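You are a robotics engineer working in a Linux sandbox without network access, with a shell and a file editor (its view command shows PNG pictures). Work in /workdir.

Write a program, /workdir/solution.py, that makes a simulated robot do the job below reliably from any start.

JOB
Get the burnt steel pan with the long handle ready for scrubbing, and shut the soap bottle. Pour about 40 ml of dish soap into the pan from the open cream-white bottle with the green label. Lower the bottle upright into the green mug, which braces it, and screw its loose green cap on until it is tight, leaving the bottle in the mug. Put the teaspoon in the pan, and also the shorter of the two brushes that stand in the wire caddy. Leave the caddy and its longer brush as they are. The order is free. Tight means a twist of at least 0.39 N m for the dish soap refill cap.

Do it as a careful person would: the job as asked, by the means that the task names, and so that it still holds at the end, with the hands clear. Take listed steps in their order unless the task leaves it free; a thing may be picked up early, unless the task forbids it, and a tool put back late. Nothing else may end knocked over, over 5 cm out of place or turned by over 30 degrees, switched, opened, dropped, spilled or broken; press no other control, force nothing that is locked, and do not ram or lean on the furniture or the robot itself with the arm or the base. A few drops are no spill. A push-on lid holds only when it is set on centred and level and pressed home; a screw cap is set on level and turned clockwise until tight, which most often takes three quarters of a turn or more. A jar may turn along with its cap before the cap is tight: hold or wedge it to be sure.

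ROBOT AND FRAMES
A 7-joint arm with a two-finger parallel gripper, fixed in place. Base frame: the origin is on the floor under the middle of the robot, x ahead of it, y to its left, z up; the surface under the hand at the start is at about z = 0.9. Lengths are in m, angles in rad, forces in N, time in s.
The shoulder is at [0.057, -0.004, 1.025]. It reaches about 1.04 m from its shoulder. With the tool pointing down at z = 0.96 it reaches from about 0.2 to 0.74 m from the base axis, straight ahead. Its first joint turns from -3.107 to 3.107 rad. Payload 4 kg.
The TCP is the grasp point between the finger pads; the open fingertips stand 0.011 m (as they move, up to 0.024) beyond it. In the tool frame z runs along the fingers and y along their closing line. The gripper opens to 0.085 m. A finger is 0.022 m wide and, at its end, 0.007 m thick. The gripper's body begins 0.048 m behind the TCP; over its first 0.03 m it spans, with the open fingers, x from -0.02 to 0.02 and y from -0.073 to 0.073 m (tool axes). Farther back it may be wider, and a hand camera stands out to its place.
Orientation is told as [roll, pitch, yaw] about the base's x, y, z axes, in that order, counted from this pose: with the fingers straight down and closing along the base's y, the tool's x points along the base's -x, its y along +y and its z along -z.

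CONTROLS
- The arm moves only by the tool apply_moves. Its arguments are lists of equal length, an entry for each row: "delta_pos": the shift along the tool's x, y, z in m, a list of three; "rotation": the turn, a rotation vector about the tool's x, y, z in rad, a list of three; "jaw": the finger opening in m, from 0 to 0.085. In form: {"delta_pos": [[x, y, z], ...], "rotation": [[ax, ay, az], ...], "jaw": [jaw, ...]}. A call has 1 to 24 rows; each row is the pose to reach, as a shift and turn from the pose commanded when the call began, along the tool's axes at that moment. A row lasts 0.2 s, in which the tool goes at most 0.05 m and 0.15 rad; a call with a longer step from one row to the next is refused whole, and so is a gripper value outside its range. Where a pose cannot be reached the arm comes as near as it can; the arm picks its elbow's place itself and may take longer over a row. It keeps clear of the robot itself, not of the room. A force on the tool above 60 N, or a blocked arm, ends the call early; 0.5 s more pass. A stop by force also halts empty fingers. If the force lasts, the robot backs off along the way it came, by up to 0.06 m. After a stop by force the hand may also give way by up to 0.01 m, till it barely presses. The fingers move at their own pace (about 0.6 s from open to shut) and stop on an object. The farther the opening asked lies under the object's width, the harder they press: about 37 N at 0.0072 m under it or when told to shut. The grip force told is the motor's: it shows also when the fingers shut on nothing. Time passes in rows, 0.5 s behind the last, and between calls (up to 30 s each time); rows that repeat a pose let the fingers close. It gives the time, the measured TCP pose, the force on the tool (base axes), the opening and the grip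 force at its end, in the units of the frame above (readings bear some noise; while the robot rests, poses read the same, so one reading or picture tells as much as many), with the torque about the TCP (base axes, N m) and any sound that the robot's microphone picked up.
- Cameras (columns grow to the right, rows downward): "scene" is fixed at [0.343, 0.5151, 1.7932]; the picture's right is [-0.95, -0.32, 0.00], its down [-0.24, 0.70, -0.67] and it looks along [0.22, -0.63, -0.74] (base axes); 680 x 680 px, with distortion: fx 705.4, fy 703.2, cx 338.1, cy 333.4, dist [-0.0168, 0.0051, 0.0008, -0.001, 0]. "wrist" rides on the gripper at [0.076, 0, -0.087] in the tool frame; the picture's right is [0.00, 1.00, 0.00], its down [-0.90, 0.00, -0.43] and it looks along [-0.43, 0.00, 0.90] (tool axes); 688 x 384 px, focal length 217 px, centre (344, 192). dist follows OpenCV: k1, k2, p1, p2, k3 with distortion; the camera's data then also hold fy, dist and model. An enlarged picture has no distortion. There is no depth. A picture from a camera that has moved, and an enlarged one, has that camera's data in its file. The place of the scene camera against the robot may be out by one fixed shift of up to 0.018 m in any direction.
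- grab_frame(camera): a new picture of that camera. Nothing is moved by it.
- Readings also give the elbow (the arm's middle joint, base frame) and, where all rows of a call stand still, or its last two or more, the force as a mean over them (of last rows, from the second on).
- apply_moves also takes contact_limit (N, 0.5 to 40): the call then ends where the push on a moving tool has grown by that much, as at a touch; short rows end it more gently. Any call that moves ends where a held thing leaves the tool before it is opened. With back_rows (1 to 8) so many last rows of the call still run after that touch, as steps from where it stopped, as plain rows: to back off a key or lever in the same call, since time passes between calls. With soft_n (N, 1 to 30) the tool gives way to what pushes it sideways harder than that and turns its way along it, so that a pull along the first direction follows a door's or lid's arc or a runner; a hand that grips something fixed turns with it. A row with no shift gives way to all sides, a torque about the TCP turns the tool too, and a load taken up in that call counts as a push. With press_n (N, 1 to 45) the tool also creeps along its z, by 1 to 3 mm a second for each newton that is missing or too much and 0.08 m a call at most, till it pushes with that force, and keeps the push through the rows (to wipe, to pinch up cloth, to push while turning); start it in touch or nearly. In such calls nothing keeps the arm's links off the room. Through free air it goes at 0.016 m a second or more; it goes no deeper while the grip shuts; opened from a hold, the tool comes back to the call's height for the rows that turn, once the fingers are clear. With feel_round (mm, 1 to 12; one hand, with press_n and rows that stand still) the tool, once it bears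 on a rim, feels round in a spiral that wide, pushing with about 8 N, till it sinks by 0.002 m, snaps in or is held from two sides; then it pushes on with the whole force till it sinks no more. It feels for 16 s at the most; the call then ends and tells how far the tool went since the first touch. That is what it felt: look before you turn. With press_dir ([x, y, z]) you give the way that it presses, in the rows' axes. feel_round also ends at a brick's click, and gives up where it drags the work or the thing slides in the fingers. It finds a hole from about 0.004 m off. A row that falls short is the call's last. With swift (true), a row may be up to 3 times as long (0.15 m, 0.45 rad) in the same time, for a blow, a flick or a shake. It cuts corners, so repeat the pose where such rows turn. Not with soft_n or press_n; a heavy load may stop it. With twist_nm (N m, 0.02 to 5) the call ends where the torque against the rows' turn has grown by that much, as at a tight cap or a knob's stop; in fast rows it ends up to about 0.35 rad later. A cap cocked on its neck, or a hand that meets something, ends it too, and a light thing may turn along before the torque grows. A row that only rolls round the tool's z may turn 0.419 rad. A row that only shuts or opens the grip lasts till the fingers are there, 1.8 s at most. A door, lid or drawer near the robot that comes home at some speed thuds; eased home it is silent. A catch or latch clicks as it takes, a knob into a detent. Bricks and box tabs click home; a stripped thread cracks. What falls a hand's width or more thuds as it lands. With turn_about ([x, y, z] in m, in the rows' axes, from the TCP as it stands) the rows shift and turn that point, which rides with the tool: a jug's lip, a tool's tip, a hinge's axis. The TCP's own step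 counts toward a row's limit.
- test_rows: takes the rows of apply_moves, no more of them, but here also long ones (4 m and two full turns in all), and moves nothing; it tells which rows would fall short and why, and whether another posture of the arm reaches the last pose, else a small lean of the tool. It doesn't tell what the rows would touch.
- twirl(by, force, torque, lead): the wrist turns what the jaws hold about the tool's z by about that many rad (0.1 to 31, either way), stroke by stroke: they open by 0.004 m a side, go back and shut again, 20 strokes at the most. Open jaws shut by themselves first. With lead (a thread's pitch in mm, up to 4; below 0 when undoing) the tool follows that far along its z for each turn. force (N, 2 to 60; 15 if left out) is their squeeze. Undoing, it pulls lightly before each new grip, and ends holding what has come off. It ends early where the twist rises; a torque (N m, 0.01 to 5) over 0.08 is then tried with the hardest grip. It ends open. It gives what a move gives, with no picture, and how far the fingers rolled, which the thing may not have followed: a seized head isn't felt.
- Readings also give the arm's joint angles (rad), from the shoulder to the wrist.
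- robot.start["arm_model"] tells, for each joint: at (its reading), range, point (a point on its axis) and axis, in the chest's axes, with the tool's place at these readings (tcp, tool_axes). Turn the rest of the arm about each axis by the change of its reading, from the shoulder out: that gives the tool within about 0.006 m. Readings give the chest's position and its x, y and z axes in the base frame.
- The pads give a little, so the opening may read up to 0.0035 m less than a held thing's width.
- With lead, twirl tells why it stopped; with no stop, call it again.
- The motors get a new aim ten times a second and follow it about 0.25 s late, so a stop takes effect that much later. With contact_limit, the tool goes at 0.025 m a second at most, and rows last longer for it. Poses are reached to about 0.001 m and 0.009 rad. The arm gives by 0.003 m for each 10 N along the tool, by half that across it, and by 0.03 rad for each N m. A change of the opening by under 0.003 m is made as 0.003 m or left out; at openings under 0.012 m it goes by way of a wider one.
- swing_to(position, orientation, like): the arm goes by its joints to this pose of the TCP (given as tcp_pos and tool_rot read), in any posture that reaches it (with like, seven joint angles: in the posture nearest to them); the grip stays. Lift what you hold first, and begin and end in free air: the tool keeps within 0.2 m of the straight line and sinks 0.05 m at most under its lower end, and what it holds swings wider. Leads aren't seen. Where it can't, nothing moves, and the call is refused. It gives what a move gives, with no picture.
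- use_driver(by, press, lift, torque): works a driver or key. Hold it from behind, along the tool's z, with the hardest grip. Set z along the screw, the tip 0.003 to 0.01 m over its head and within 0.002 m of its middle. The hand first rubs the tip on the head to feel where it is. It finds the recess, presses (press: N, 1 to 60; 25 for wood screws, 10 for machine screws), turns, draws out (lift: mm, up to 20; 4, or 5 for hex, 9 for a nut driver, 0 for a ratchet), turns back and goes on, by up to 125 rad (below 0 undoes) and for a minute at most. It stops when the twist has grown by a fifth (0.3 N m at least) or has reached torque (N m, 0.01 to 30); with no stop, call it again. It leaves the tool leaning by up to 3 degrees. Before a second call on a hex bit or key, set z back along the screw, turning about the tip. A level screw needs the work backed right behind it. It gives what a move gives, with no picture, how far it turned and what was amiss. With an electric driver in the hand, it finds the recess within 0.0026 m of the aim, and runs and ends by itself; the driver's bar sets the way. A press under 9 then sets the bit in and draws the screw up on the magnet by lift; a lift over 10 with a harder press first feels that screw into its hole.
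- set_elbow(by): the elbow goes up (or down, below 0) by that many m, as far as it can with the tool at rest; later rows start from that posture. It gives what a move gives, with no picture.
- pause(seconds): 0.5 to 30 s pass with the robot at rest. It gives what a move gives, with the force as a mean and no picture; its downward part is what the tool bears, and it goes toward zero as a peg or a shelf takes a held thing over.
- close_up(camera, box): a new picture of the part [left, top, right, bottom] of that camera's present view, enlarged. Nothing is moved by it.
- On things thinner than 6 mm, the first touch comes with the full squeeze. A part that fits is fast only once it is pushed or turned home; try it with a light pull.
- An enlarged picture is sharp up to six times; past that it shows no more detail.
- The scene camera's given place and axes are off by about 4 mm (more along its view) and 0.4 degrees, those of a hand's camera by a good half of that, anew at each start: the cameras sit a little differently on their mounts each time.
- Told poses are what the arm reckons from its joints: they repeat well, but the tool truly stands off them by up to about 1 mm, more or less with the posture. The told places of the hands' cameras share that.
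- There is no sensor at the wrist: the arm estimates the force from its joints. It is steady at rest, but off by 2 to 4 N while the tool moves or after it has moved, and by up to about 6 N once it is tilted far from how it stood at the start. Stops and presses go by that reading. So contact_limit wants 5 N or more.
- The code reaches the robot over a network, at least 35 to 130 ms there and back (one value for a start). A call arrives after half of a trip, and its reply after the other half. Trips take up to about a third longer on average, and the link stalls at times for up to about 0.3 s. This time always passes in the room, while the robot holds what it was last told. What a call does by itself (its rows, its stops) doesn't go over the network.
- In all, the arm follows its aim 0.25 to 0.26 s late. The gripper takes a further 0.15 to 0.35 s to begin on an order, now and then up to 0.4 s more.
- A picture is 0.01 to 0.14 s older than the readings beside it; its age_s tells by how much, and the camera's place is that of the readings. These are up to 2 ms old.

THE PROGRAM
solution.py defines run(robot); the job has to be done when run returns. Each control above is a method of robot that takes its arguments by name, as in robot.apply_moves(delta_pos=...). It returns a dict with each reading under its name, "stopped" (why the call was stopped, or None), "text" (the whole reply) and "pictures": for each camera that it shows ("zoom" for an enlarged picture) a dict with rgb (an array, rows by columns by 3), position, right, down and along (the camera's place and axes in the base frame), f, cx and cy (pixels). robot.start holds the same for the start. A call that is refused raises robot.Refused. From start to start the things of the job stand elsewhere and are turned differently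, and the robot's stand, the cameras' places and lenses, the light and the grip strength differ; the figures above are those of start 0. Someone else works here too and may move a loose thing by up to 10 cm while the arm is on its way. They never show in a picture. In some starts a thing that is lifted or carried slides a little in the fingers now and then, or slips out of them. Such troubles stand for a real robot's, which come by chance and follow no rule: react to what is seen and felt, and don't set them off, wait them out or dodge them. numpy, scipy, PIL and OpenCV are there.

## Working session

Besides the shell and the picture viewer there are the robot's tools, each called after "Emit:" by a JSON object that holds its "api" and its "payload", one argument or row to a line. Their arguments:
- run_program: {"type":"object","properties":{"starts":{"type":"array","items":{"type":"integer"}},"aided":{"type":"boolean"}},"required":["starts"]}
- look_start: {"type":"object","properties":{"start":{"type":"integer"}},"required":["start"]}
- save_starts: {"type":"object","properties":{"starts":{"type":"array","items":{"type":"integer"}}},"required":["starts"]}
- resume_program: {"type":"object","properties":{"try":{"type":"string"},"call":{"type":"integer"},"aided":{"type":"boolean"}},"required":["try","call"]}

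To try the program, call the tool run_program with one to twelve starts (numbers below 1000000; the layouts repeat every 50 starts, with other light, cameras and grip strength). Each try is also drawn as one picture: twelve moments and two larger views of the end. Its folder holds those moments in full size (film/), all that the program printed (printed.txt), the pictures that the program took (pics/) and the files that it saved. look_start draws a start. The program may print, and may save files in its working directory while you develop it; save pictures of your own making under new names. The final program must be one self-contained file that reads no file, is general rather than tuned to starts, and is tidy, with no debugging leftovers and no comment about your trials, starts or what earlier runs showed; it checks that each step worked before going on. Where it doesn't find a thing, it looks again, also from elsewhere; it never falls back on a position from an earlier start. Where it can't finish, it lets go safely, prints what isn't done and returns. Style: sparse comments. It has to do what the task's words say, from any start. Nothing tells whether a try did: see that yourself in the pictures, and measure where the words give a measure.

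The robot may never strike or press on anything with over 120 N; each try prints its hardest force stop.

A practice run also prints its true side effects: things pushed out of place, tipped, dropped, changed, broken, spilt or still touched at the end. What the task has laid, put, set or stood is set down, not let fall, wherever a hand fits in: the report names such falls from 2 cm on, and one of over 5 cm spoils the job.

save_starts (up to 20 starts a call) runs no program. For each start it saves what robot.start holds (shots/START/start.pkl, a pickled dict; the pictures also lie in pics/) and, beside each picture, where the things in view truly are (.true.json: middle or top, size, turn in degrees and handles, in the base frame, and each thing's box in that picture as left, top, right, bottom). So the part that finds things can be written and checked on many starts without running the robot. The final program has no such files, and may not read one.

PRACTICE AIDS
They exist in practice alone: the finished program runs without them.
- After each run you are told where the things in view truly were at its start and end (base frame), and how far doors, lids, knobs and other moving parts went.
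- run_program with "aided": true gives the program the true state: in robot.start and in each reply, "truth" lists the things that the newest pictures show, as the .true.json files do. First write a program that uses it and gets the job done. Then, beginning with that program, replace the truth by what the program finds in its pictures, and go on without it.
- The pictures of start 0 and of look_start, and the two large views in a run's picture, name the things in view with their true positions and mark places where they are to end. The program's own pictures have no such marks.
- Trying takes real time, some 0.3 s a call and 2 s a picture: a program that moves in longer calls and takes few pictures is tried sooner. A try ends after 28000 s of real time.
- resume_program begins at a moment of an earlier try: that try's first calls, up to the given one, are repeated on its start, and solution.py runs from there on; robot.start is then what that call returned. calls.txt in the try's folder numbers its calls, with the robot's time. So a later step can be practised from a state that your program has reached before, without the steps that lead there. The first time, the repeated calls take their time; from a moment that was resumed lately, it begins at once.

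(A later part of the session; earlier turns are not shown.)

```bash
cd /workdir/dev; ls; wc -l src/*.py; cat src/a_base.py src/b_arm.py
```

```text
bx.sh
collect.py
common.py
data.py
dbg.py
e1.py
e2.py
e3.py
e4.py
e5.py
e6.py
e7.py
e8.py
fake.py
fake_more.py
kin0.py
l.py
lib0.py
r1.py
r2.py
r3.py
r4.py
r5.py
r6.py
r7.py
rec.py
sh.py
src
stub.py
sv.py
t.py
t1.py
t2.py
t3.py
t4.py
t5.py
t6.py
tc.py
tcal.py
tcapon.py
tk.py
tlev.py
tm.py
tplan.py
tprof.py
trel.py
tunw.py
x1.py
x2.py
  170 src/a_base.py
  261 src/b_arm.py
  140 src/c_cam.py
  201 src/d_a_score.py
  218 src/d_fit.py
  315 src/e_eyes.py
  140 src/f_plan.py
  321 src/g_job.py
 1766 total
"""Soap the pan, cap the bottle in the mug, and lay the teaspoon and the short brush in the pan."""
import itertools

import cv2
import numpy as np
from scipy import ndimage, optimize, signal
from scipy.spatial.transform import Rotation

UP = np.array([0.0, 0.0, 1.0])
DOWNWARD = np.diag([-1.0, 1.0, -1.0])
NOTHING = np.zeros((0, 4))
COUNTER = 0.9
OPEN = 0.085

# Sizes of the things; heights count from each thing's foot.
BOTTLE_R, BOTTLE_H, SHOULDER_H, NECK_R, NECK_H, BOTTLE_WALL = 0.033, 0.19, 0.1335, 0.0145, 0.1715, 0.0012
MUG_R, MUG_H, MUG_FLOOR = 0.040, 0.094, 0.007
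CAP_R, CAP_H, CAPPED_H = 0.0183, 0.0175, 0.196
PAN_R, PAN_H, PAN_FLOOR, PAN_FLOOR_R, PAN_REACH = 0.069, 0.068, 0.004, 0.063, 0.215
SPOON_L, BRUSH_L = 0.14, 0.164
BRUSH_R, BRUSH_GRIP_H, BRUSH_HEAD_H, BRUSH_FOOT = 0.0085, 0.10, 0.153, 0.078
LONG_HEAD_H = 0.21

# The soap runs at RUNNINESS times the cube of what stands over the lip (ml and s); FILM stays on the bottle's wall.
DOSE, FILM, RUNNINESS = 40.0, 1.0, 1.5e-5
BOTTLE_GRIP_H, BOTTLE_TILT, CARRY_H = 0.118, 0.9, 0.125
CAP_JAW, SPOON_JAW, BRUSH_JAW = 0.052, 0.03, 0.045
STROKE = 2.8


class Trouble(Exception):
    """A step did not work out."""


def unit(v):
    v = np.asarray(v, float)
    return v / np.linalg.norm(v, axis=-1, keepdims=True)


def heading(azimuth):
    return np.stack([np.cos(azimuth), np.sin(azimuth), np.zeros_like(azimuth)], -1)


def azimuth_of(v):
    return float(np.arctan2(v[1], v[0]))


def wrap(angle):
    return (angle + np.pi) % (2 * np.pi) - np.pi


def above(p, height=0.0):
    return np.array([p[0], p[1], COUNTER + height])


def apart(p, q):
    return float(np.hypot(p[0] - q[0], p[1] - q[1]))


def turn(rotvec):
    return cv2.Rodrigues(np.array(rotvec, float))[0]


def turn_of(R):
    return Rotation.from_matrix(R).as_rotvec()


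def turn_between(a, b):
    axis = np.cross(a, b)
    return turn(axis * np.arctan2(np.linalg.norm(axis), a @ b) / (np.linalg.norm(axis) + 1e-12))


def tool_axes(azimuth, tilt=0.0, roll=0.0):
    """Fingers tilted from straight down toward the azimuth, with the camera on that side."""
    return turn(azimuth * UP) @ turn([0, -tilt, 0]) @ DOWNWARD @ turn([0, 0, np.pi + roll])


def ring(count):
    return heading(np.arange(count) * 2 * np.pi / count)


def ramp(x, low, high):
    return np.clip((x - low) / (high - low), 0.0, 1.0)


def fingertip(jaw):
    """How far the fingertips stand beyond the TCP at this opening."""
    return float(np.interp(jaw, [0.0, 0.025, 0.045, 0.065, OPEN], [0.024, 0.024, 0.022, 0.018, 0.011]))


def beads(a, b, radius, count):
    """Spheres (x, y, z, radius) along a line."""
    return np.c_[np.linspace(a, b, count), np.full(count, radius)]


def hand_spheres(jaw):
    half = jaw / 2
    parts = [beads([0, 0, -0.10], [0, 0, -0.13], 0.039, 3), beads([0, 0, -0.16], [0, 0, -0.31], 0.047, 6),
             beads([0.066, -0.028, -0.155], [0.066, 0.028, -0.155], 0.026, 3),
             [[0.083, 0, -0.099, 0.028], [-0.052, 0, -0.092, 0.027]]]
    for side in (-1, 1):
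        knuckle = side * (0.033 + 0.5 * half)
        parts += [beads([0, side * (half + 0.003), fingertip(jaw) - 0.011], [0, side * (half + 0.006), -0.015], 0.011, 3),
                  beads([0, side * (half + 0.012), -0.028], [0, knuckle, -0.048], 0.017, 3),
                  beads([0, knuckle, -0.066], [0, side * 0.012, -0.072], 0.022, 3)]
    return np.vstack(parts)


class Kinematics:
    def __init__(self, start):
        model = start["arm_model"]
        origin, axes = np.array(start["chest position"]), np.array(start["chest axes"])
        self.at = np.array(model["at"])
        self.low, self.high = np.array(model["range"]).T
        self.points = np.array(model["point"]) @ axes + origin
        self.axes = unit(np.array(model["axis"]) @ axes)
        self.tcp = np.array(model["tcp"]) @ axes + origin
        self.tool = Rotation.from_matrix((np.array(model["tool_axes"]) @ axes).T).as_matrix()
        self.shoulder = np.array([*self.points[0, :2], self.points[1, 2]])
        self.upper, self.fore, self.hand = np.linalg.norm(np.diff([*self.points[1::2], self.tcp], axis=0), axis=1)

    def forward(self, q):
        """The TCP, the tool's axes, and a point and the axis of each joint."""
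        R, shift = np.eye(3), np.zeros(3)
        points, axes = np.empty((7, 3)), np.empty((7, 3))
        for i in range(7):
            points[i], axes[i] = R @ self.points[i] + shift, R @ self.axes[i]
            R = R @ turn(self.axes[i] * (q[i] - self.at[i]))
            shift = points[i] - R @ self.points[i]
        return R @ self.tcp + shift, R @ self.tool, points, axes

    def follow(self, q, p, R):
        """The posture that reaches the pose from a nearby posture, or None."""
        for k in range(25):
            tcp, tool, points, axes = self.forward(q)
            error = np.r_[p - tcp, 0.3 * turn_of(R @ tool.T)]
            if k > 3 and np.linalg.norm(error) < 5e-4:
                return q
            J = np.vstack([np.cross(axes, tcp - points).T, 0.3 * axes.T])
            inverse = J.T @ np.linalg.inv(J @ J.T + 1e-4 * np.eye(6))
            ease = np.clip(self.low + 0.4 - q, 0, None) - np.clip(q - self.high + 0.4, 0, None)
            ease[2] -= 0.2 * q[2]
            step = inverse @ error + (k < 3) * (np.eye(7) - inverse @ J) @ ease
            q = np.clip(q + step * min(1.0, 0.4 / (np.abs(step).max() + 1e-9)), self.low, self.high)
        return None

    def solve(self, p, R):
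        """An elbow-up posture, with the wrist bent downward where its joints have room for that, or None."""
        wrist = p - self.hand * R[:, 2] - self.shoulder
        span = np.linalg.norm(wrist)
        bend = (span ** 2 - self.upper ** 2 - self.fore ** 2) / (2 * self.upper * self.fore)
        if not -0.9 < bend < 0.995:
            return None
        q = np.zeros(7)
        q[0], q[3] = azimuth_of(wrist), np.arccos(bend)
        q[1] = np.arccos(wrist[2] / span) - np.arctan2(self.fore * np.sin(q[3]), self.upper + self.fore * bend)
        _, tool, _, axes = self.forward(q)
        basis = np.array([np.cross(axes[5], axes[4]), axes[5], axes[4]])
        M = basis @ R @ tool.T @ basis.T
        a, b, c = np.arctan2(M[1, 2], M[0, 2]), np.arccos(np.clip(M[2, 2], -1, 1)), np.arctan2(M[2, 1], -M[2, 0])
        c *= np.sign(axes[4] @ axes[6])
        found = [self.follow(np.r_[q[:4], seed], p, R) for seed in ([a, b, c], [wrap(a + np.pi), -b, wrap(c + np.pi)])]
        return max((q for q in found if q is not None), default=None,
                   key=lambda q: min((self.high - np.abs(q))[4::2].min(), 0.6) + 0.1 * (q[5] > 0))

    def margin(self, q):
        return float(min((q - self.low).min(), (self.high - q).min()))

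    def radial(self, p):
        return azimuth_of(p - self.shoulder)


def post_distance(P, centre, radius, top):
    out = np.hypot(P[:, 0] - centre[0], P[:, 1] - centre[1]) - radius
    return corner_distance(out, P[:, 2] - COUNTER - top)


def corner_distance(*gaps):
    gaps = np.array(gaps)
    return np.linalg.norm(np.maximum(gaps, 0), axis=0) + np.minimum(gaps.max(axis=0), 0)


def rod_distance(P, a, b, radius):
    along = np.clip((P - a) @ (b - a) / ((b - a) @ (b - a)), 0, 1)
    return np.linalg.norm(P - a - along[:, None] * (b - a), axis=1) - radius


class World:
    """Where the things were last seen, and how near a set of spheres comes to them."""

    def __init__(self):
        self.at = {}
        self.facing = {}
        self.inward = None
        self.spots = []

    def braced(self):
        return "bottle" in self.at and apart(self.at["bottle"], self.at["mug"]) < MUG_R

    def distances(self, P):
        at, facing = self.at, self.facing
        yield "counter", P[:, 2] - COUNTER
        if "bottle" in at:
            for radius, top in ((BOTTLE_R, 0.145), (0.027, 0.163), (0.02, 0.2)):
                yield "bottle", post_distance(P, at["bottle"], radius, top)
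        if "mug" in at:
            yield "mug", post_distance(P, at["mug"], MUG_R, MUG_H)
            yield "mug", post_distance(P, at["mug"] + 0.06 * heading(facing["mug"]), 0.017, 0.085)
        if "cap" in at:
            yield "cap", post_distance(P, at["cap"], CAP_R, CAP_H)
        for name, radius in (("spoon", 0.012), ("brush", 0.035)):
            if name in at:
                half = 0.06 * heading(facing.get(name) or 0.0)
                yield name, rod_distance(P, at[name] - half, at[name] + half, radius)
        if "pan" in at:
            wall = np.abs(np.hypot(*(P - at["pan"]).T[:2]) - PAN_R + 0.003) - 0.004
            yield "pan", corner_distance(wall, P[:, 2] - COUNTER - PAN_H)
            way = heading(facing["pan"])
            yield "pan", rod_distance(P, above(at["pan"], 0.056) + PAN_R * way,
                                      above(at["pan"], 0.087) + (PAN_REACH - 0.01) * way, 0.013)
        if self.inward is None:
            return
        depth = P @ self.inward
        backs = [at[name] @ self.inward + room for name, room in (("pan", PAN_R), ("caddy", 0.12)) if name in at]
        if backs:
            yield "wall", max(backs) - depth
        if "caddy" in at:
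            along = np.cross(UP, self.inward)
            if "pan" in at and (at["caddy"] - at["pan"]) @ along < 0:
                along = -along
            front, side, height = at["caddy"] @ self.inward - depth, (P - at["caddy"]) @ along, P[:, 2] - COUNTER
            for reach, half, top in ((0.04, 0.155, 0.095), (0.012, 0.142, 0.165), (0.045, 0.12, 0.165)):
                yield "caddy", corner_distance(front - reach, np.abs(side) - half, height - top)
            yield "caddy", corner_distance(front - 0.04, np.abs(side - 0.03) - 0.08, height - 0.25)
            yield "tap", corner_distance(front - 0.22, np.abs(side - 0.2) - 0.04, height - 0.40)

    def clearance(self, spheres, skip=()):
        return min((float((d - spheres[:, 3]).min()) for name, d in self.distances(spheres[:, :3]) if name not in skip),
                   default=1.0)


def between(a, b, step, swivel):
    """Poses from a to b, at most a step and a swivel apart."""
    spin = turn_of(a[1].T @ b[1])
    count = int(max(1, np.ceil(np.linalg.norm(b[0] - a[0]) / step), np.ceil(np.linalg.norm(spin) / swivel)))
    return [(a[0] + (b[0] - a[0]) * k / count, a[1] @ turn(spin * k / count)) for k in range(1, count + 1)]


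def through(poses, step, swivel):
    return poses[:1] + [pose for a, b in zip(poses, poses[1:]) for pose in between(a, b, step, swivel)]


def placed(spheres, p, R):
    return np.c_[spheres[:, :3] @ R.T + p, spheres[:, 3]]


LIFTS = ((0, 0), (0, 0.04), (0.3, 0), (0.3, 0.05), (0, 0.1), (0.6, 0), (0.6, 0.06), (0.3, 0.12), (0, 0.18))


class Arm:
    def __init__(self, robot, world):
        self.robot, self.world = robot, world
        self.model = Kinematics(robot.start)
        self.jaw = OPEN
        self.load = NOTHING
        self.note(robot.start)

    def note(self, reply):
        self.p = np.array(reply["tcp_pos"])
        self.R = Rotation.from_euler("xyz", reply["tool_rot"]).as_matrix() @ DOWNWARD
        self.q = np.array(reply["joint angles"])
        self.width = reply["gripper_width"]
        self.force, self.torque = np.array(reply.get("mean force", reply["force"])), np.array(reply["torque"])
        self.time = reply["t"]
        self.stopped = reply["stopped"]

    def rows(self, poses, **options):
        self.note(self.robot.apply_moves(delta_pos=[(self.R.T @ (p - self.p)).tolist() for p, _ in poses],
                                         rotation=[turn_of(self.R.T @ R).tolist() for _, R in poses],
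                                         jaw=[float(self.jaw)] * len(poses), **options))

    def trace(self, poses, step=0.04, swivel=0.12, **options):
        """Moves through the poses; False where the arm was stopped or fell short."""
        path = through([(self.p, self.R)] + poses, step, swivel)[1:]
        size = int(np.ceil(len(path) / np.ceil(len(path) / 24)))
        for k in range(0, len(path), size):
            part = path[k:k + size]
            self.rows(part, **options)
            if not self.stopped and not self.near(*part[-1], 0.006, 0.025) and self.near(*part[-1], 0.03, 0.1):
                self.rows(part[-1:], **options)
            if self.stopped or not self.near(*part[-1], 0.006, 0.025):
                return False
        return True

    def move(self, poses, **options):
        if not self.trace(poses, **options):
            raise Trouble("the arm was stopped on its way" if self.stopped else "the arm did not get to its pose")

    def go(self, p, R=None, **options):
        return self.trace([(p, self.R if R is None else R)], **options)

    def near(self, p, R, shift, angle):
        return np.linalg.norm(p - self.p) < shift and np.linalg.norm(turn_of(self.R.T @ R)) < angle

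    def settle(self, p, R, shift=0.001, angle=0.008):
        for _ in range(4):
            if self.near(p, R, shift, angle):
                return
            self.go(p, R)

    def feel(self, p, R=None, limit=6.0, step=0.003):
        """Creeps toward the pose; True where something was touched on the way."""
        self.go(p, R, step=step, contact_limit=limit)
        return bool(self.stopped)

    def grip(self, jaw):
        if jaw != self.jaw:
            self.jaw = jaw
            self.rows([(self.p, self.R)] * 2)

    def wait(self, seconds):
        self.note(self.robot.pause(seconds=seconds))

    def body(self, p, R, q=None, jaw=None):
        """Spheres over the hand and its load and, given a posture, over the arm's links."""
        parts = [placed(np.vstack([hand_spheres(self.width if jaw is None else jaw), self.load]), p, R)]
        if q is not None:
            shoulder, elbow, wrist = self.model.forward(q)[2][1::2]
            parts += [beads(shoulder, elbow, 0.052, 10)[2:], beads(elbow, wrist, 0.052, 8)]
        return np.vstack(parts)

    def room(self, poses, skip=(), jaw=None, q=None):
        """The least clearance along the poses and the postures that reach them; -1 where one is out of reach."""
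        least, postures = 1.0, []
        for p, R in poses:
            q = self.model.solve(p, R) if q is None else self.model.follow(q, p, R)
            if q is None or self.model.margin(q) < 0.06:
                return -1.0, None
            least = min(least, self.world.clearance(self.body(p, R, q, jaw), skip))
            postures.append(q)
        return least, np.array(postures)

    def choose(self, options, skip=(), jaw=None, onward=False, need=0.003, enough=0.03, nimble=True):
        """Of (cost, poses, label) options, the poses and label with most room and ease for the arm."""
        best, chosen = -np.inf, None
        for cost, poses, label in sorted(options, key=lambda option: option[0]):
            if 2.0 - cost <= best:
                break
            path = through([(self.p, self.R)] * onward + poses, 0.06, 0.25)[onward:]
            room, postures = self.room(path, skip, jaw, self.q if onward else None)
            if room < need:
                continue
            ease = min(min(self.model.margin(q) + 0.1, abs(q[5]) if nimble else 1.0) for q in postures)
            rating = np.sqrt(min(room / enough, 1.0)) + min(ease / 0.35, 1.0) - cost
            if rating > best:
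                best, chosen = rating, (poses, label)
        if chosen is None:
            raise Trouble("there is no room for the hand")
        return chosen

    def stations(self, a, b, splits=2):
        """Postures to swing through from a to b, so that the hand does not sag on its way."""
        middle = (a + b) / 2
        ends = [self.model.forward(q)[0][2] for q in (a, b)]
        lowest = min(self.model.forward(q)[0][2] for q in np.linspace(a, b, 7))
        p, R = self.model.forward(middle)[:2]
        if splits == 0 or lowest > min(ends) - 0.03:
            return [b]
        middle = self.model.follow(middle, np.r_[p[:2], np.mean(ends)], R)
        return [b] if middle is None else self.stations(a, middle, splits - 1) + self.stations(middle, b, splits - 1)

    def swing_room(self, stations):
        postures = [q for a, b in zip(stations, stations[1:]) for q in np.linspace(a, b, int(np.abs(b - a).max() / 0.08) + 3)]
        return min(self.world.clearance(self.body(*self.model.forward(q)[:2], q)) for q in postures)

    def swing(self, q, splits=2):
        p, R = self.model.forward(q)[:2]
        try:
            self.note(self.robot.swing_to(position=p.tolist(), like=q.tolist(),
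                                          orientation=Rotation.from_matrix(R @ DOWNWARD).as_euler("xyz").tolist()))
        except self.robot.Refused:
            self.stopped = None
            return splits > 0 and self.swing((self.q + q) / 2, splits - 1) and self.swing(q, splits - 1)
        return not self.stopped

    def raised(self, p, R, q, height):
        """The pose lifted to that height, leant and drawn back as far as reach and room require, and its posture."""
        out, side = heading(self.model.radial(p) + np.array([0, np.pi / 2]))
        need = min(0.02, self.room([(p, R)], q=q)[0] - 0.003)
        most, found = -1.0, ((p, R), q)
        for lean, back in LIFTS:
            top = above(p, max(height, p[2] - COUNTER)) - back * out, turn(-lean * side) @ R
            room, postures = self.room(between((p, R), top, 0.05, 0.2), q=q)
            if postures is not None and room > need:
                room = self.world.clearance(self.body(*top, postures[-1]))
                if room > most + 0.005:
                    most, found = room, (top, postures[-1])
                if most > 0.03:
                    break
        return found

    def rise(self):
        """Lifts the hand to above the tallest of the loose things."""
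        if self.p[2] < COUNTER + 0.23:
            self.go(*self.raised(self.p, self.R, self.q, 0.26)[0], step=0.03)

    def travel(self, p, R):
        """Goes through free air to the pose, over whatever is in the way."""
        goal = self.model.solve(p, R)
        if goal is None:
            raise Trouble("a pose is out of reach")
        routes = []
        for height in (0.0, 0.16, 0.24, 0.30, 0.36):
            (first, a), (second, b) = self.raised(self.p, self.R, self.q, height), self.raised(p, R, goal, height)
            room, postures = self.room(between(first, second, 0.04, 0.12), q=a)
            if room > 0 and np.abs(np.diff([a, *postures, b], axis=0)).max() < 0.4:
                routes.append((min(room, 0.035) + 0.002, [first, second], []))
            stations = self.stations(a, b)
            routes.append((min(self.swing_room([a] + stations), 0.035), [first], stations))
            if max(route[0] for route in routes) >= 0.035:
                break
        room, poses, stations = max(routes, key=lambda route: route[0])
        if room < 0.004:
            raise Trouble("no free way was found")
        if not self.near(*poses[-1], 0.003, 0.015):
            self.move(poses)
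        for q in stations:
            if not self.swing(q) and (self.stopped or not self.go(*self.model.forward(q)[:2])):
                raise Trouble("the arm was stopped on its way")
        if not self.near(p, R, 0.003, 0.015):
            self.move([(p, R)], step=0.03)
```

```bash
cd /workdir/dev; cat src/c_cam.py src/d_a_score.py
```

```text
EYE = np.array([0.076, 0.0, -0.087])
EYE_AXES = np.array([[0.0, 1.0, 0.0], [-0.902, 0.0, -0.4317], [-0.4317, 0.0, 0.902]])


def blocked(eye, rays, spheres):
    offsets = spheres[:, :3] - eye
    tangent = np.sum(offsets ** 2, axis=1) - spheres[:, 3] ** 2
    return (rays @ offsets[tangent > 0].T > np.sqrt(tangent[tangent > 0])).any(-1)


def hand_blocks(jaw):
    """Corners of convex blocks that hold the parts of the gripper which its own camera sees."""
    half, tip = jaw / 2, fingertip(jaw)
    plates = ((0.012, [(half, tip + 0.0015), (half + 0.009, tip + 0.0015), (half + 0.018, tip - 0.04), (half, tip - 0.04)]),
              (0.021, [(half + 0.002, tip - 0.036), (half + 0.022, tip - 0.036), (half + 0.034, tip - 0.056),
                       (0.045, -0.1), (0.0, -0.075)]),
              (0.040, [(0.0, -0.064), (0.022, -0.064), (0.04, -0.085), (0.0, -0.085)]))
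    return [np.array([[x, side * y, z] for x in (-depth, depth) for y, z in corners])
            for depth, corners in plates for side in (-1, 1)]


class View:
    """A picture with its camera. Colours are logarithms, counted from the given grey."""

    def __init__(self, picture, grey=None, correction=None):
        self.told = np.array(picture["position"], float)
        self.told_axes = Rotation.from_matrix([picture["right"], picture["down"], picture["along"]]).as_matrix()
        self.focal = np.array([picture["f"], picture.get("fy", picture["f"])], float)
        self.centre = np.array([picture["cx"], picture["cy"]], float) - 0.5
        self.dist = picture.get("dist")
        self.correct(np.zeros(6) if correction is None else correction)
        self.rgb = np.asarray(picture["rgb"], np.float32)
        self.grey = np.median(self.rgb, axis=(0, 1)) + 1 if grey is None else grey
        self.hidden = np.zeros(self.rgb.shape[:2], np.uint8)
        self.blurred = {}

    def correct(self, correction):
        """Shifts and turns the camera in its own axes."""
        self.position = self.told + correction[:3] @ self.told_axes
        self.axes = turn(correction[3:]) @ self.told_axes

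    def project(self, P):
        local = (np.asarray(P, float) - self.position) @ self.axes.T
        flat = local[..., :2] / np.maximum(local[..., 2:], 1e-3)
        if self.dist is not None:
            k1, k2, p1, p2, k3 = self.dist
            x, y = np.clip(flat[..., 0], -1.5, 1.5), np.clip(flat[..., 1], -1.5, 1.5)
            r2 = x * x + y * y
            gain = 1 + r2 * (k1 + r2 * (k2 + r2 * k3))
            flat = np.stack([x * gain + 2 * p1 * x * y + p2 * (r2 + 2 * x * x),
                             y * gain + p1 * (r2 + 2 * y * y) + 2 * p2 * x * y], -1)
        return flat * self.focal + self.centre

    def ray(self, pixel):
        flat = (np.asarray(pixel, float) - self.centre) / self.focal
        return unit(np.concatenate([flat, np.ones_like(flat[..., :1])], -1) @ self.axes)

    def scale(self, P):
        """Pixels to the metre at a point."""
        return self.focal[0] / np.maximum((P - self.position) @ self.axes[2], 0.01)

    def hide(self, spheres, blocks=()):
        rows, columns = self.hidden.shape
        rays = self.ray(np.stack(np.meshgrid(np.arange(1.5, columns, 4), np.arange(1.5, rows, 4)), -1))
        hit = blocked(self.position, rays, spheres).astype(np.uint8)
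        self.hidden |= cv2.resize(hit, (columns, rows), interpolation=cv2.INTER_NEAREST)
        self.blurred = {}
        for block in blocks:
            cv2.fillConvexPoly(self.hidden, cv2.convexHull(np.clip(self.project(block), -2e4, 2e4).astype(np.int32)), 1)

    def sample(self, P, blur=0.7):
        """Lightness, green over red and green over blue at the points; NaN where they are out of sight."""
        blur = max(0.5, round(2 * blur) / 2)
        if blur not in self.blurred:
            red, green, blue = cv2.split(np.log(cv2.GaussianBlur(self.rgb, (0, 0), blur) / np.float32(self.grey) + 0.06))
            self.blurred[blur] = cv2.merge([(red + 2 * green + blue) / 4, green - red, green - blue])
            self.blurred[blur][self.hidden > 0] = np.nan
        pixels = np.clip(self.project(P), -9, 9999).astype(np.float32)
        count = pixels.size // 2
        values = cv2.remap(self.blurred[blur], np.resize(pixels, (count // 512 + 1, 512, 2)), None, cv2.INTER_LINEAR,
                           borderMode=cv2.BORDER_CONSTANT, borderValue=(np.nan,) * 3)
        return values.reshape(-1, 3)[:count].T.reshape(3, *pixels.shape[:-1])


def average(values, share=0.5):
    """The mean over the last axis; NaN where less than that share of it is in sight."""
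    seen = np.isfinite(values).sum(-1)
    return np.where(seen >= share * values.shape[-1], np.nansum(values, -1) / np.maximum(seen, 1), np.nan)


def lattice(halves, steps):
    axes = [np.arange(-round(half / step), round(half / step) + 1) * step for half, step in zip(halves, steps)]
    return np.stack(np.meshgrid(*axes, indexing="ij"), -1).reshape(-1, len(axes))


def patch(centre, half, step):
    return centre + lattice([half, half, 0], [step] * 3)


def peak(score, places):
    scores = np.nan_to_num(score(places), nan=-1.0)
    return places[scores.argmax()], float(scores.max())


def edge_marks(view, points, outward, measure, reach):
    """Where the measure falls most steeply across an outline: pixels, and normals scaled by how clear that is."""
    steps = np.linspace(-1.3, 1.3, 53) * reach
    scale = view.scale(points)
    pixel = 1 / np.median(scale)
    profile = measure(*view.sample(points[:, None] + steps[:, None] * outward[:, None], 1.0))
    width = max(0.1 * reach, 0.7 * pixel) / (steps[1] - steps[0])
    fall = -2.5 * width * ndimage.gaussian_filter1d(profile, width, axis=1, order=1, mode="nearest", truncate=2.5)
    fall = np.nan_to_num(fall) * (np.abs(steps) <= reach) * (1 - 0.25 * (steps / reach) ** 2)
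    tangent = unit(np.gradient(view.project(points), axis=0) + 1e-9)
    marks = view.project(points + steps[fall.argmax(1), None] * outward)
    return marks, tangent[:, ::-1] * [1, -1] / scale[:, None], ramp(fall.max(1), 0.02, 0.08)


def fit_outline(views, outline, params, spread, reaches):
    """Fits outline(params, view), a list of (points, outward, measure), to edges; also gives the share that fits."""
    prior = params = np.array(params, float)
    for reach in reaches:
        found = [edge_marks(view, *part, reach) for view in views for part in outline(params, view)]
        marks, normals, weights = (np.concatenate(column) for column in zip(*found))
        slack = reach / 4

        def misses(x):
            pixels = np.concatenate([view.project(part[0]) for view in views for part in outline(x, view)])
            return np.sum((pixels - marks) * normals, axis=1) / slack

        params = optimize.least_squares(lambda x: np.r_[weights * np.arcsinh(misses(x)), (x - prior) / spread],
                                        params, loss="soft_l1", x_scale=spread, max_nfev=25).x
    return params, float(np.mean((weights > 0.3) & (np.abs(misses(params)) < 1.5)))


def circle(centre, radius, measure, axis=UP, span=(-np.pi, np.pi), count=72):
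    outward = heading(np.linspace(*span, count, endpoint=False)) @ turn_between(UP, axis).T
    return centre + radius * outward, outward, measure


def disc(radius):
    return np.vstack([np.zeros((1, 3)), 0.5 * radius * ring(5), radius * ring(10)])


def flanks(view, places, axis=UP):
    """Unit vectors that run across both the axis and the line of sight."""
    return unit(np.cross(axis, places - view.position) + 1e-9)


def middle_value(values):
    """The median over the last axis of what is in sight."""
    rank = np.isfinite(values).sum(-1, keepdims=True) // 2
    return np.take_along_axis(np.sort(values, -1), rank, -1)


def green(lightness, over_red, over_blue):
    return np.minimum(over_red, 0.7 * over_blue + 0.05)


def mug_green(lightness, over_red, over_blue):
    return ramp(over_red, 0.25, 0.5) * ramp(over_blue, 0.1, 0.3) * ramp(over_red - over_blue, -0.15, 0.0)


def cream(lightness, over_red, over_blue):
    return 0.3 * lightness + np.minimum(over_red, 0.14) + 0.7 * np.minimum(over_blue, 0.07)


def tan(lightness, over_red, over_blue):
    return ramp(over_blue - over_red, 0.12, 0.3) * ramp(-over_red, 0.02, 0.08) * ramp(over_red, -0.5, -0.33)


def mug_score(view, places):
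    """A green wall under an opening that is light at its edge and dark at its floor."""
    out, to = ring(12), view.position - places
    wall = places[:, None, None] + MUG_R * 0.95 * out + np.array([0.02, 0.05, 0.075])[:, None, None] * UP
    shown = (to @ out.T - MUG_R) / np.linalg.norm(to, axis=1, keepdims=True)
    glaze = average(np.where(shown > 0.6 * shown.max(1, keepdims=True), mug_green(*view.sample(wall)).mean(1), np.nan), 0.15)
    inside = view.sample(places[:, None] + (MUG_H - 0.004) * UP + 0.032 * out)
    beside = places[:, None] + 0.05 * UP + np.array([-0.056, 0.056])[:, None] * flanks(view, places)[:, None]
    bare = 1 - average(ramp(green(*inside), 0.1, 0.4)) - 0.4 * np.nan_to_num(average(mug_green(*view.sample(beside))))
    floor = average(view.sample(places[:, None] + 0.02 * UP + disc(0.012))[0])
    handle = np.nan_to_num(mug_green(*view.sample(places[:, None] + 0.07 * UP + 0.058 * ring(36)))).max(1)
    well = average(ramp(inside[0] - floor[:, None], 0.15, 0.6)) ** 2 * handle
    slant = ramp(shown.max(1), 0.1, 0.25)
    return bare * (np.where(slant > 0, slant * glaze, 0) + np.where(slant < 1, (1 - slant) * well, 0))


def bottle_score(view, places):
    """A light, faintly green shape of the bottle's outline."""
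    heights = np.linspace(0.01, 0.18, 9)
    radii = np.interp(heights, [SHOULDER_H, NECK_H], [BOTTLE_R, NECK_R])[:, None]
    axis, across = places[:, None] + heights[:, None] * UP, flanks(view, places)[:, None]
    inner, outer = (view.sample(np.concatenate([axis + gap * across, axis - gap * across], 1))
                    for gap in (0.6 * radii, radii + 0.013))
    tinted = ramp(inner[1], 0.02, 0.07) * ramp(inner[2], -0.11, -0.04)
    return average(tinted * ramp(cream(*inner) - cream(*outer), 0.0, 0.15), 0.6)


def cap_score(view, places):
    """A yellowish green spot with no green round it."""
    centres = places[:, None] + CAP_H / 2 * UP
    inner, outer = view.sample(centres + disc(0.012)), green(*view.sample(centres + 0.033 * ring(12)))
    ground = np.clip(middle_value(outer), -0.05, 0.1)
    spot = ramp(green(*inner) - ground, 0.04, 0.16) * ramp(inner[2] - inner[1], -0.2, -0.05)
    return average(spot) * (1 - average(ramp(outer - ground, 0.06, 0.2), 0.2)) ** 2


def pan_score(view, places):
    """A burnt floor, seen through the rim, that is darker than what lies round the pan."""
    floor = places[:, None] + PAN_FLOOR * UP + np.vstack([disc(0.035), 0.054 * ring(16)])
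    share = (PAN_H - PAN_FLOOR) / (view.position[2] - floor[..., 2:])
    passing = floor + share * (view.position - floor) - places[:, None]
    lightness, over_red, _ = view.sample(floor, 0.002 * view.scale(places.mean(0)).clip(0, 2000))
    lightness[np.hypot(passing[..., 0], passing[..., 1]) > PAN_R - 0.005] = np.nan
    outer = view.sample(places[:, None] + PAN_H * UP + (PAN_R + 0.014) * ring(20))[0]
    burnt = ramp(middle_value(outer) - lightness, 0.25, 0.7) * ramp(over_red, -0.6, -0.4)
    return average(burnt, 0.2) * average(ramp(outer - middle_value(lightness), 0.2, 0.5), 0.3)


def handle_score(view, pan, azimuths):
    """A black bar that stands out from the pan toward each azimuth."""
    reach = np.linspace(0.105, PAN_REACH - 0.015, 10)[:, None]
    line = pan + reach * heading(azimuths)[:, None] + (0.052 + 0.19 * reach) * UP
    across = 0.021 * flanks(view, line, heading(azimuths)[:, None])
    left, bar, right = (view.sample(line + side * across)[0] for side in (-1, 0, 1))
    return average(ramp(left - bar, 0.05, 0.4) / 2 + ramp(right - bar, 0.05, 0.4) / 2) ** 2


def tuft_score(view, heads):
    """A tan ball of a brush head's size."""
    across = flanks(view, heads)
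    plane = np.stack([across, flanks(view, heads, across), 0 * across], 1)
    tuft, around = (average(tan(*view.sample(heads[:, None] + shape @ plane, 0.002 * view.scale(heads.mean(0)).clip(0, 2000))))
                    for shape in (disc(0.017), 0.04 * ring(12)))
    return tuft * (1 - 0.8 * around)


def wood_score(view, points, axis):
    """A pale rod of the brush handle's width through each point."""
    across = flanks(view, points, axis)
    left, first, second, right = (view.sample(points + gap * BRUSH_R * across) for gap in (-1.35, -0.6, 0.6, 1.35))
    steps = [np.sqrt(np.sum((np.array([1, 3, 3]) * (a - b).T) ** 2, -1)).T for a, b in ((first, left), (second, right))]
    return average(tan(*(first + second) / 2) * ramp(steps, 0.1, 0.45).mean(0) * ramp(first + second - left - right, -0.6, 0.2)[0])


def caddy_score(view, places):
    """Two tufts side by side, the lower of them over the place."""
    taller = [tuft_score(view, places + LONG_HEAD_H * UP + shift) for shift in 0.04 * ring(6)]
    return tuft_score(view, places + BRUSH_HEAD_H * UP) * (0.25 + 0.75 * np.nan_to_num(taller, nan=0.3).max(0))


def agreed(score, views, *args):
    """A score over several views, counted a little lower where few of them see the place."""
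    scores = np.array([score(view, *args) for view in views])
    return np.nansum(scores, 0) / (np.isfinite(scores).sum(0) + 0.15 * (len(views) - 1) + 1e-9)


def counter_map(view, centre, half, step):
    """The counter round a point, as if seen from straight above."""
    places = patch(centre, half, step)
    side = round(np.sqrt(len(places)))
    return view.sample(places.reshape(side, side, 3), 0.4 * step * view.scale(centre).clip(0, 4000))


def oddness(view, centre, half, step):
    """How much each point of the counter differs from the plain surface round it."""
    colour = counter_map(view, centre, half, step)
    unseen = np.isnan(colour[0])
    nearest = tuple(ndimage.distance_transform_edt(unseen, return_distances=False, return_indices=True))
    levels = np.clip(np.nan_to_num(np.dstack([layer[nearest] for layer in colour])) * 50 + 150, 0, 255).astype(np.uint8)
    plain = cv2.medianBlur(levels, 2 * round(0.022 / step) + 1)
    change = np.abs(levels - plain.astype(np.float32)) @ [0.02, 0.03, 0.03]
    uneven = cv2.morphologyEx(plain[..., 0], cv2.MORPH_GRADIENT, np.ones((2 * round(0.005 / step) + 1,) * 2)) / 50
    return np.where(unseen, np.nan, ramp(change - 0.7 * uneven, 0.06, 0.3))


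def spoon_scores(views, centre, half, step, azimuths):
    """For each place of a patch, how well a spoon's shape matches there, and the azimuth of its bowl."""
    odd = np.array([oddness(view, above(centre, 0.006), half + 0.102, step) for view in views], np.float32)
    looks = np.isfinite(odd).sum(0).astype(np.float32)
    seen, odd = np.sign(looks), np.nansum(odd, 0) / (looks + 0.1 * (len(views) - 1) + 1e-6)
    border, offsets = round(0.102 / step), patch(0, 0.102, step)
    scores = []
    for azimuth in azimuths:
        along, across = (offsets @ turn(azimuth * UP)).T[:2].reshape(2, 2 * border + 1, -1)
        oval, across = np.hypot((along - 0.048) / 0.022, across / 0.0145), np.abs(across)
        shaft = (along > -0.068) & (along < 0.022)
        zones = [shaft & (across < 0.003), oval < 0.9, shaft & (np.abs(across - 0.011) < 0.005),
                 (np.abs(oval - 1.4) < 0.3) & (along > 0.03)]
        zones += [(np.abs(along - end) < 0.012) & (across < 0.004) for end in (-0.085, 0.085)]
        means = []
        for zone in zones:
            kernel = (zone / zone.sum()).astype(np.float32)
            total, share = (cv2.filter2D(layer, -1, kernel)[border:-border, border:-border] for layer in (odd, seen))
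            means.append((total + 0.012) / (share + 0.08))
        handle, bowl, sides, halo, *ends = means
        shape = np.maximum(handle - sides, 0) * np.maximum(bowl - halo + 0.3 * handle, 0) / 1.3
        scores.append((np.sqrt(shape) * (1 - 0.6 * np.max(ends, 0))).ravel())
    return np.max(scores, 0), azimuths[np.argmax(scores, 0)]


def edge_direction(views, centre):
    """The azimuth, to a quarter turn, of the long straight edges on the counter."""
    angles, votes = np.radians(np.arange(0, 180, 0.5)), np.zeros(360)
    for view in views:
        slopes = np.nan_to_num(np.gradient(counter_map(view, centre, 0.5, 0.003)[0]))
        rows, columns = np.nonzero(np.hypot(*slopes) > 0.03)
        normals = np.arctan2(slopes[1], slopes[0])[rows, columns]
        for k, angle in enumerate(angles):
            fits = np.abs(np.sin(normals - angle)) < 0.15
            votes[k] += np.sum(np.bincount((rows[fits] * np.cos(angle) + columns[fits] * np.sin(angle) + 500.3).astype(int) // 2) ** 2.0)
    return float(angles[votes.reshape(2, -1).sum(0).argmax()])


# For each thing: its score in wide pictures, and the least score that is worth a closer look.
LOOKS = {"bottle": (bottle_score, 0.3), "mug": (mug_score, 0.25), "cap": (cap_score, 0.25), "pan": (pan_score, 0.2),
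         "caddy": (caddy_score, 0.15), "spoon": (None, 0.25),
         "brush": (lambda view, places: tuft_score(view, places + 0.02 * UP), 0.3)}


def search(name, views, centre, half, allowed):
    """The likeliest of the allowed places for a thing, its facing there and the score; or None."""
    score, least = LOOKS[name]
    step = 0.003 if name == "spoon" else 0.01
    half = step * round(half / step)
    places, azimuths = patch(above(centre), half, step), np.radians(np.arange(0.0, 360.0, 6.0))
    scores, facings, free = np.zeros(len(places)), np.zeros(len(places)), allowed(places)
    if name == "spoon":
        scores, facings = spoon_scores(views, centre, half, step, azimuths)
        scores = scores * free
    elif free.any():
        scores[free] = agreed(score, views, places[free])
    if name == "pan":
        floors, scores = scores, np.zeros(len(places))
        for k in np.argsort(-floors)[:300]:
            handles = agreed(handle_score, views, places[k], azimuths)
            scores[k], facings[k] = floors[k] * (0.3 + 0.7 * handles.max()), azimuths[handles.argmax()]
    best = scores.argmax()
    return (places[best], facings[best], scores[best]) if scores[best] > least else None
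```

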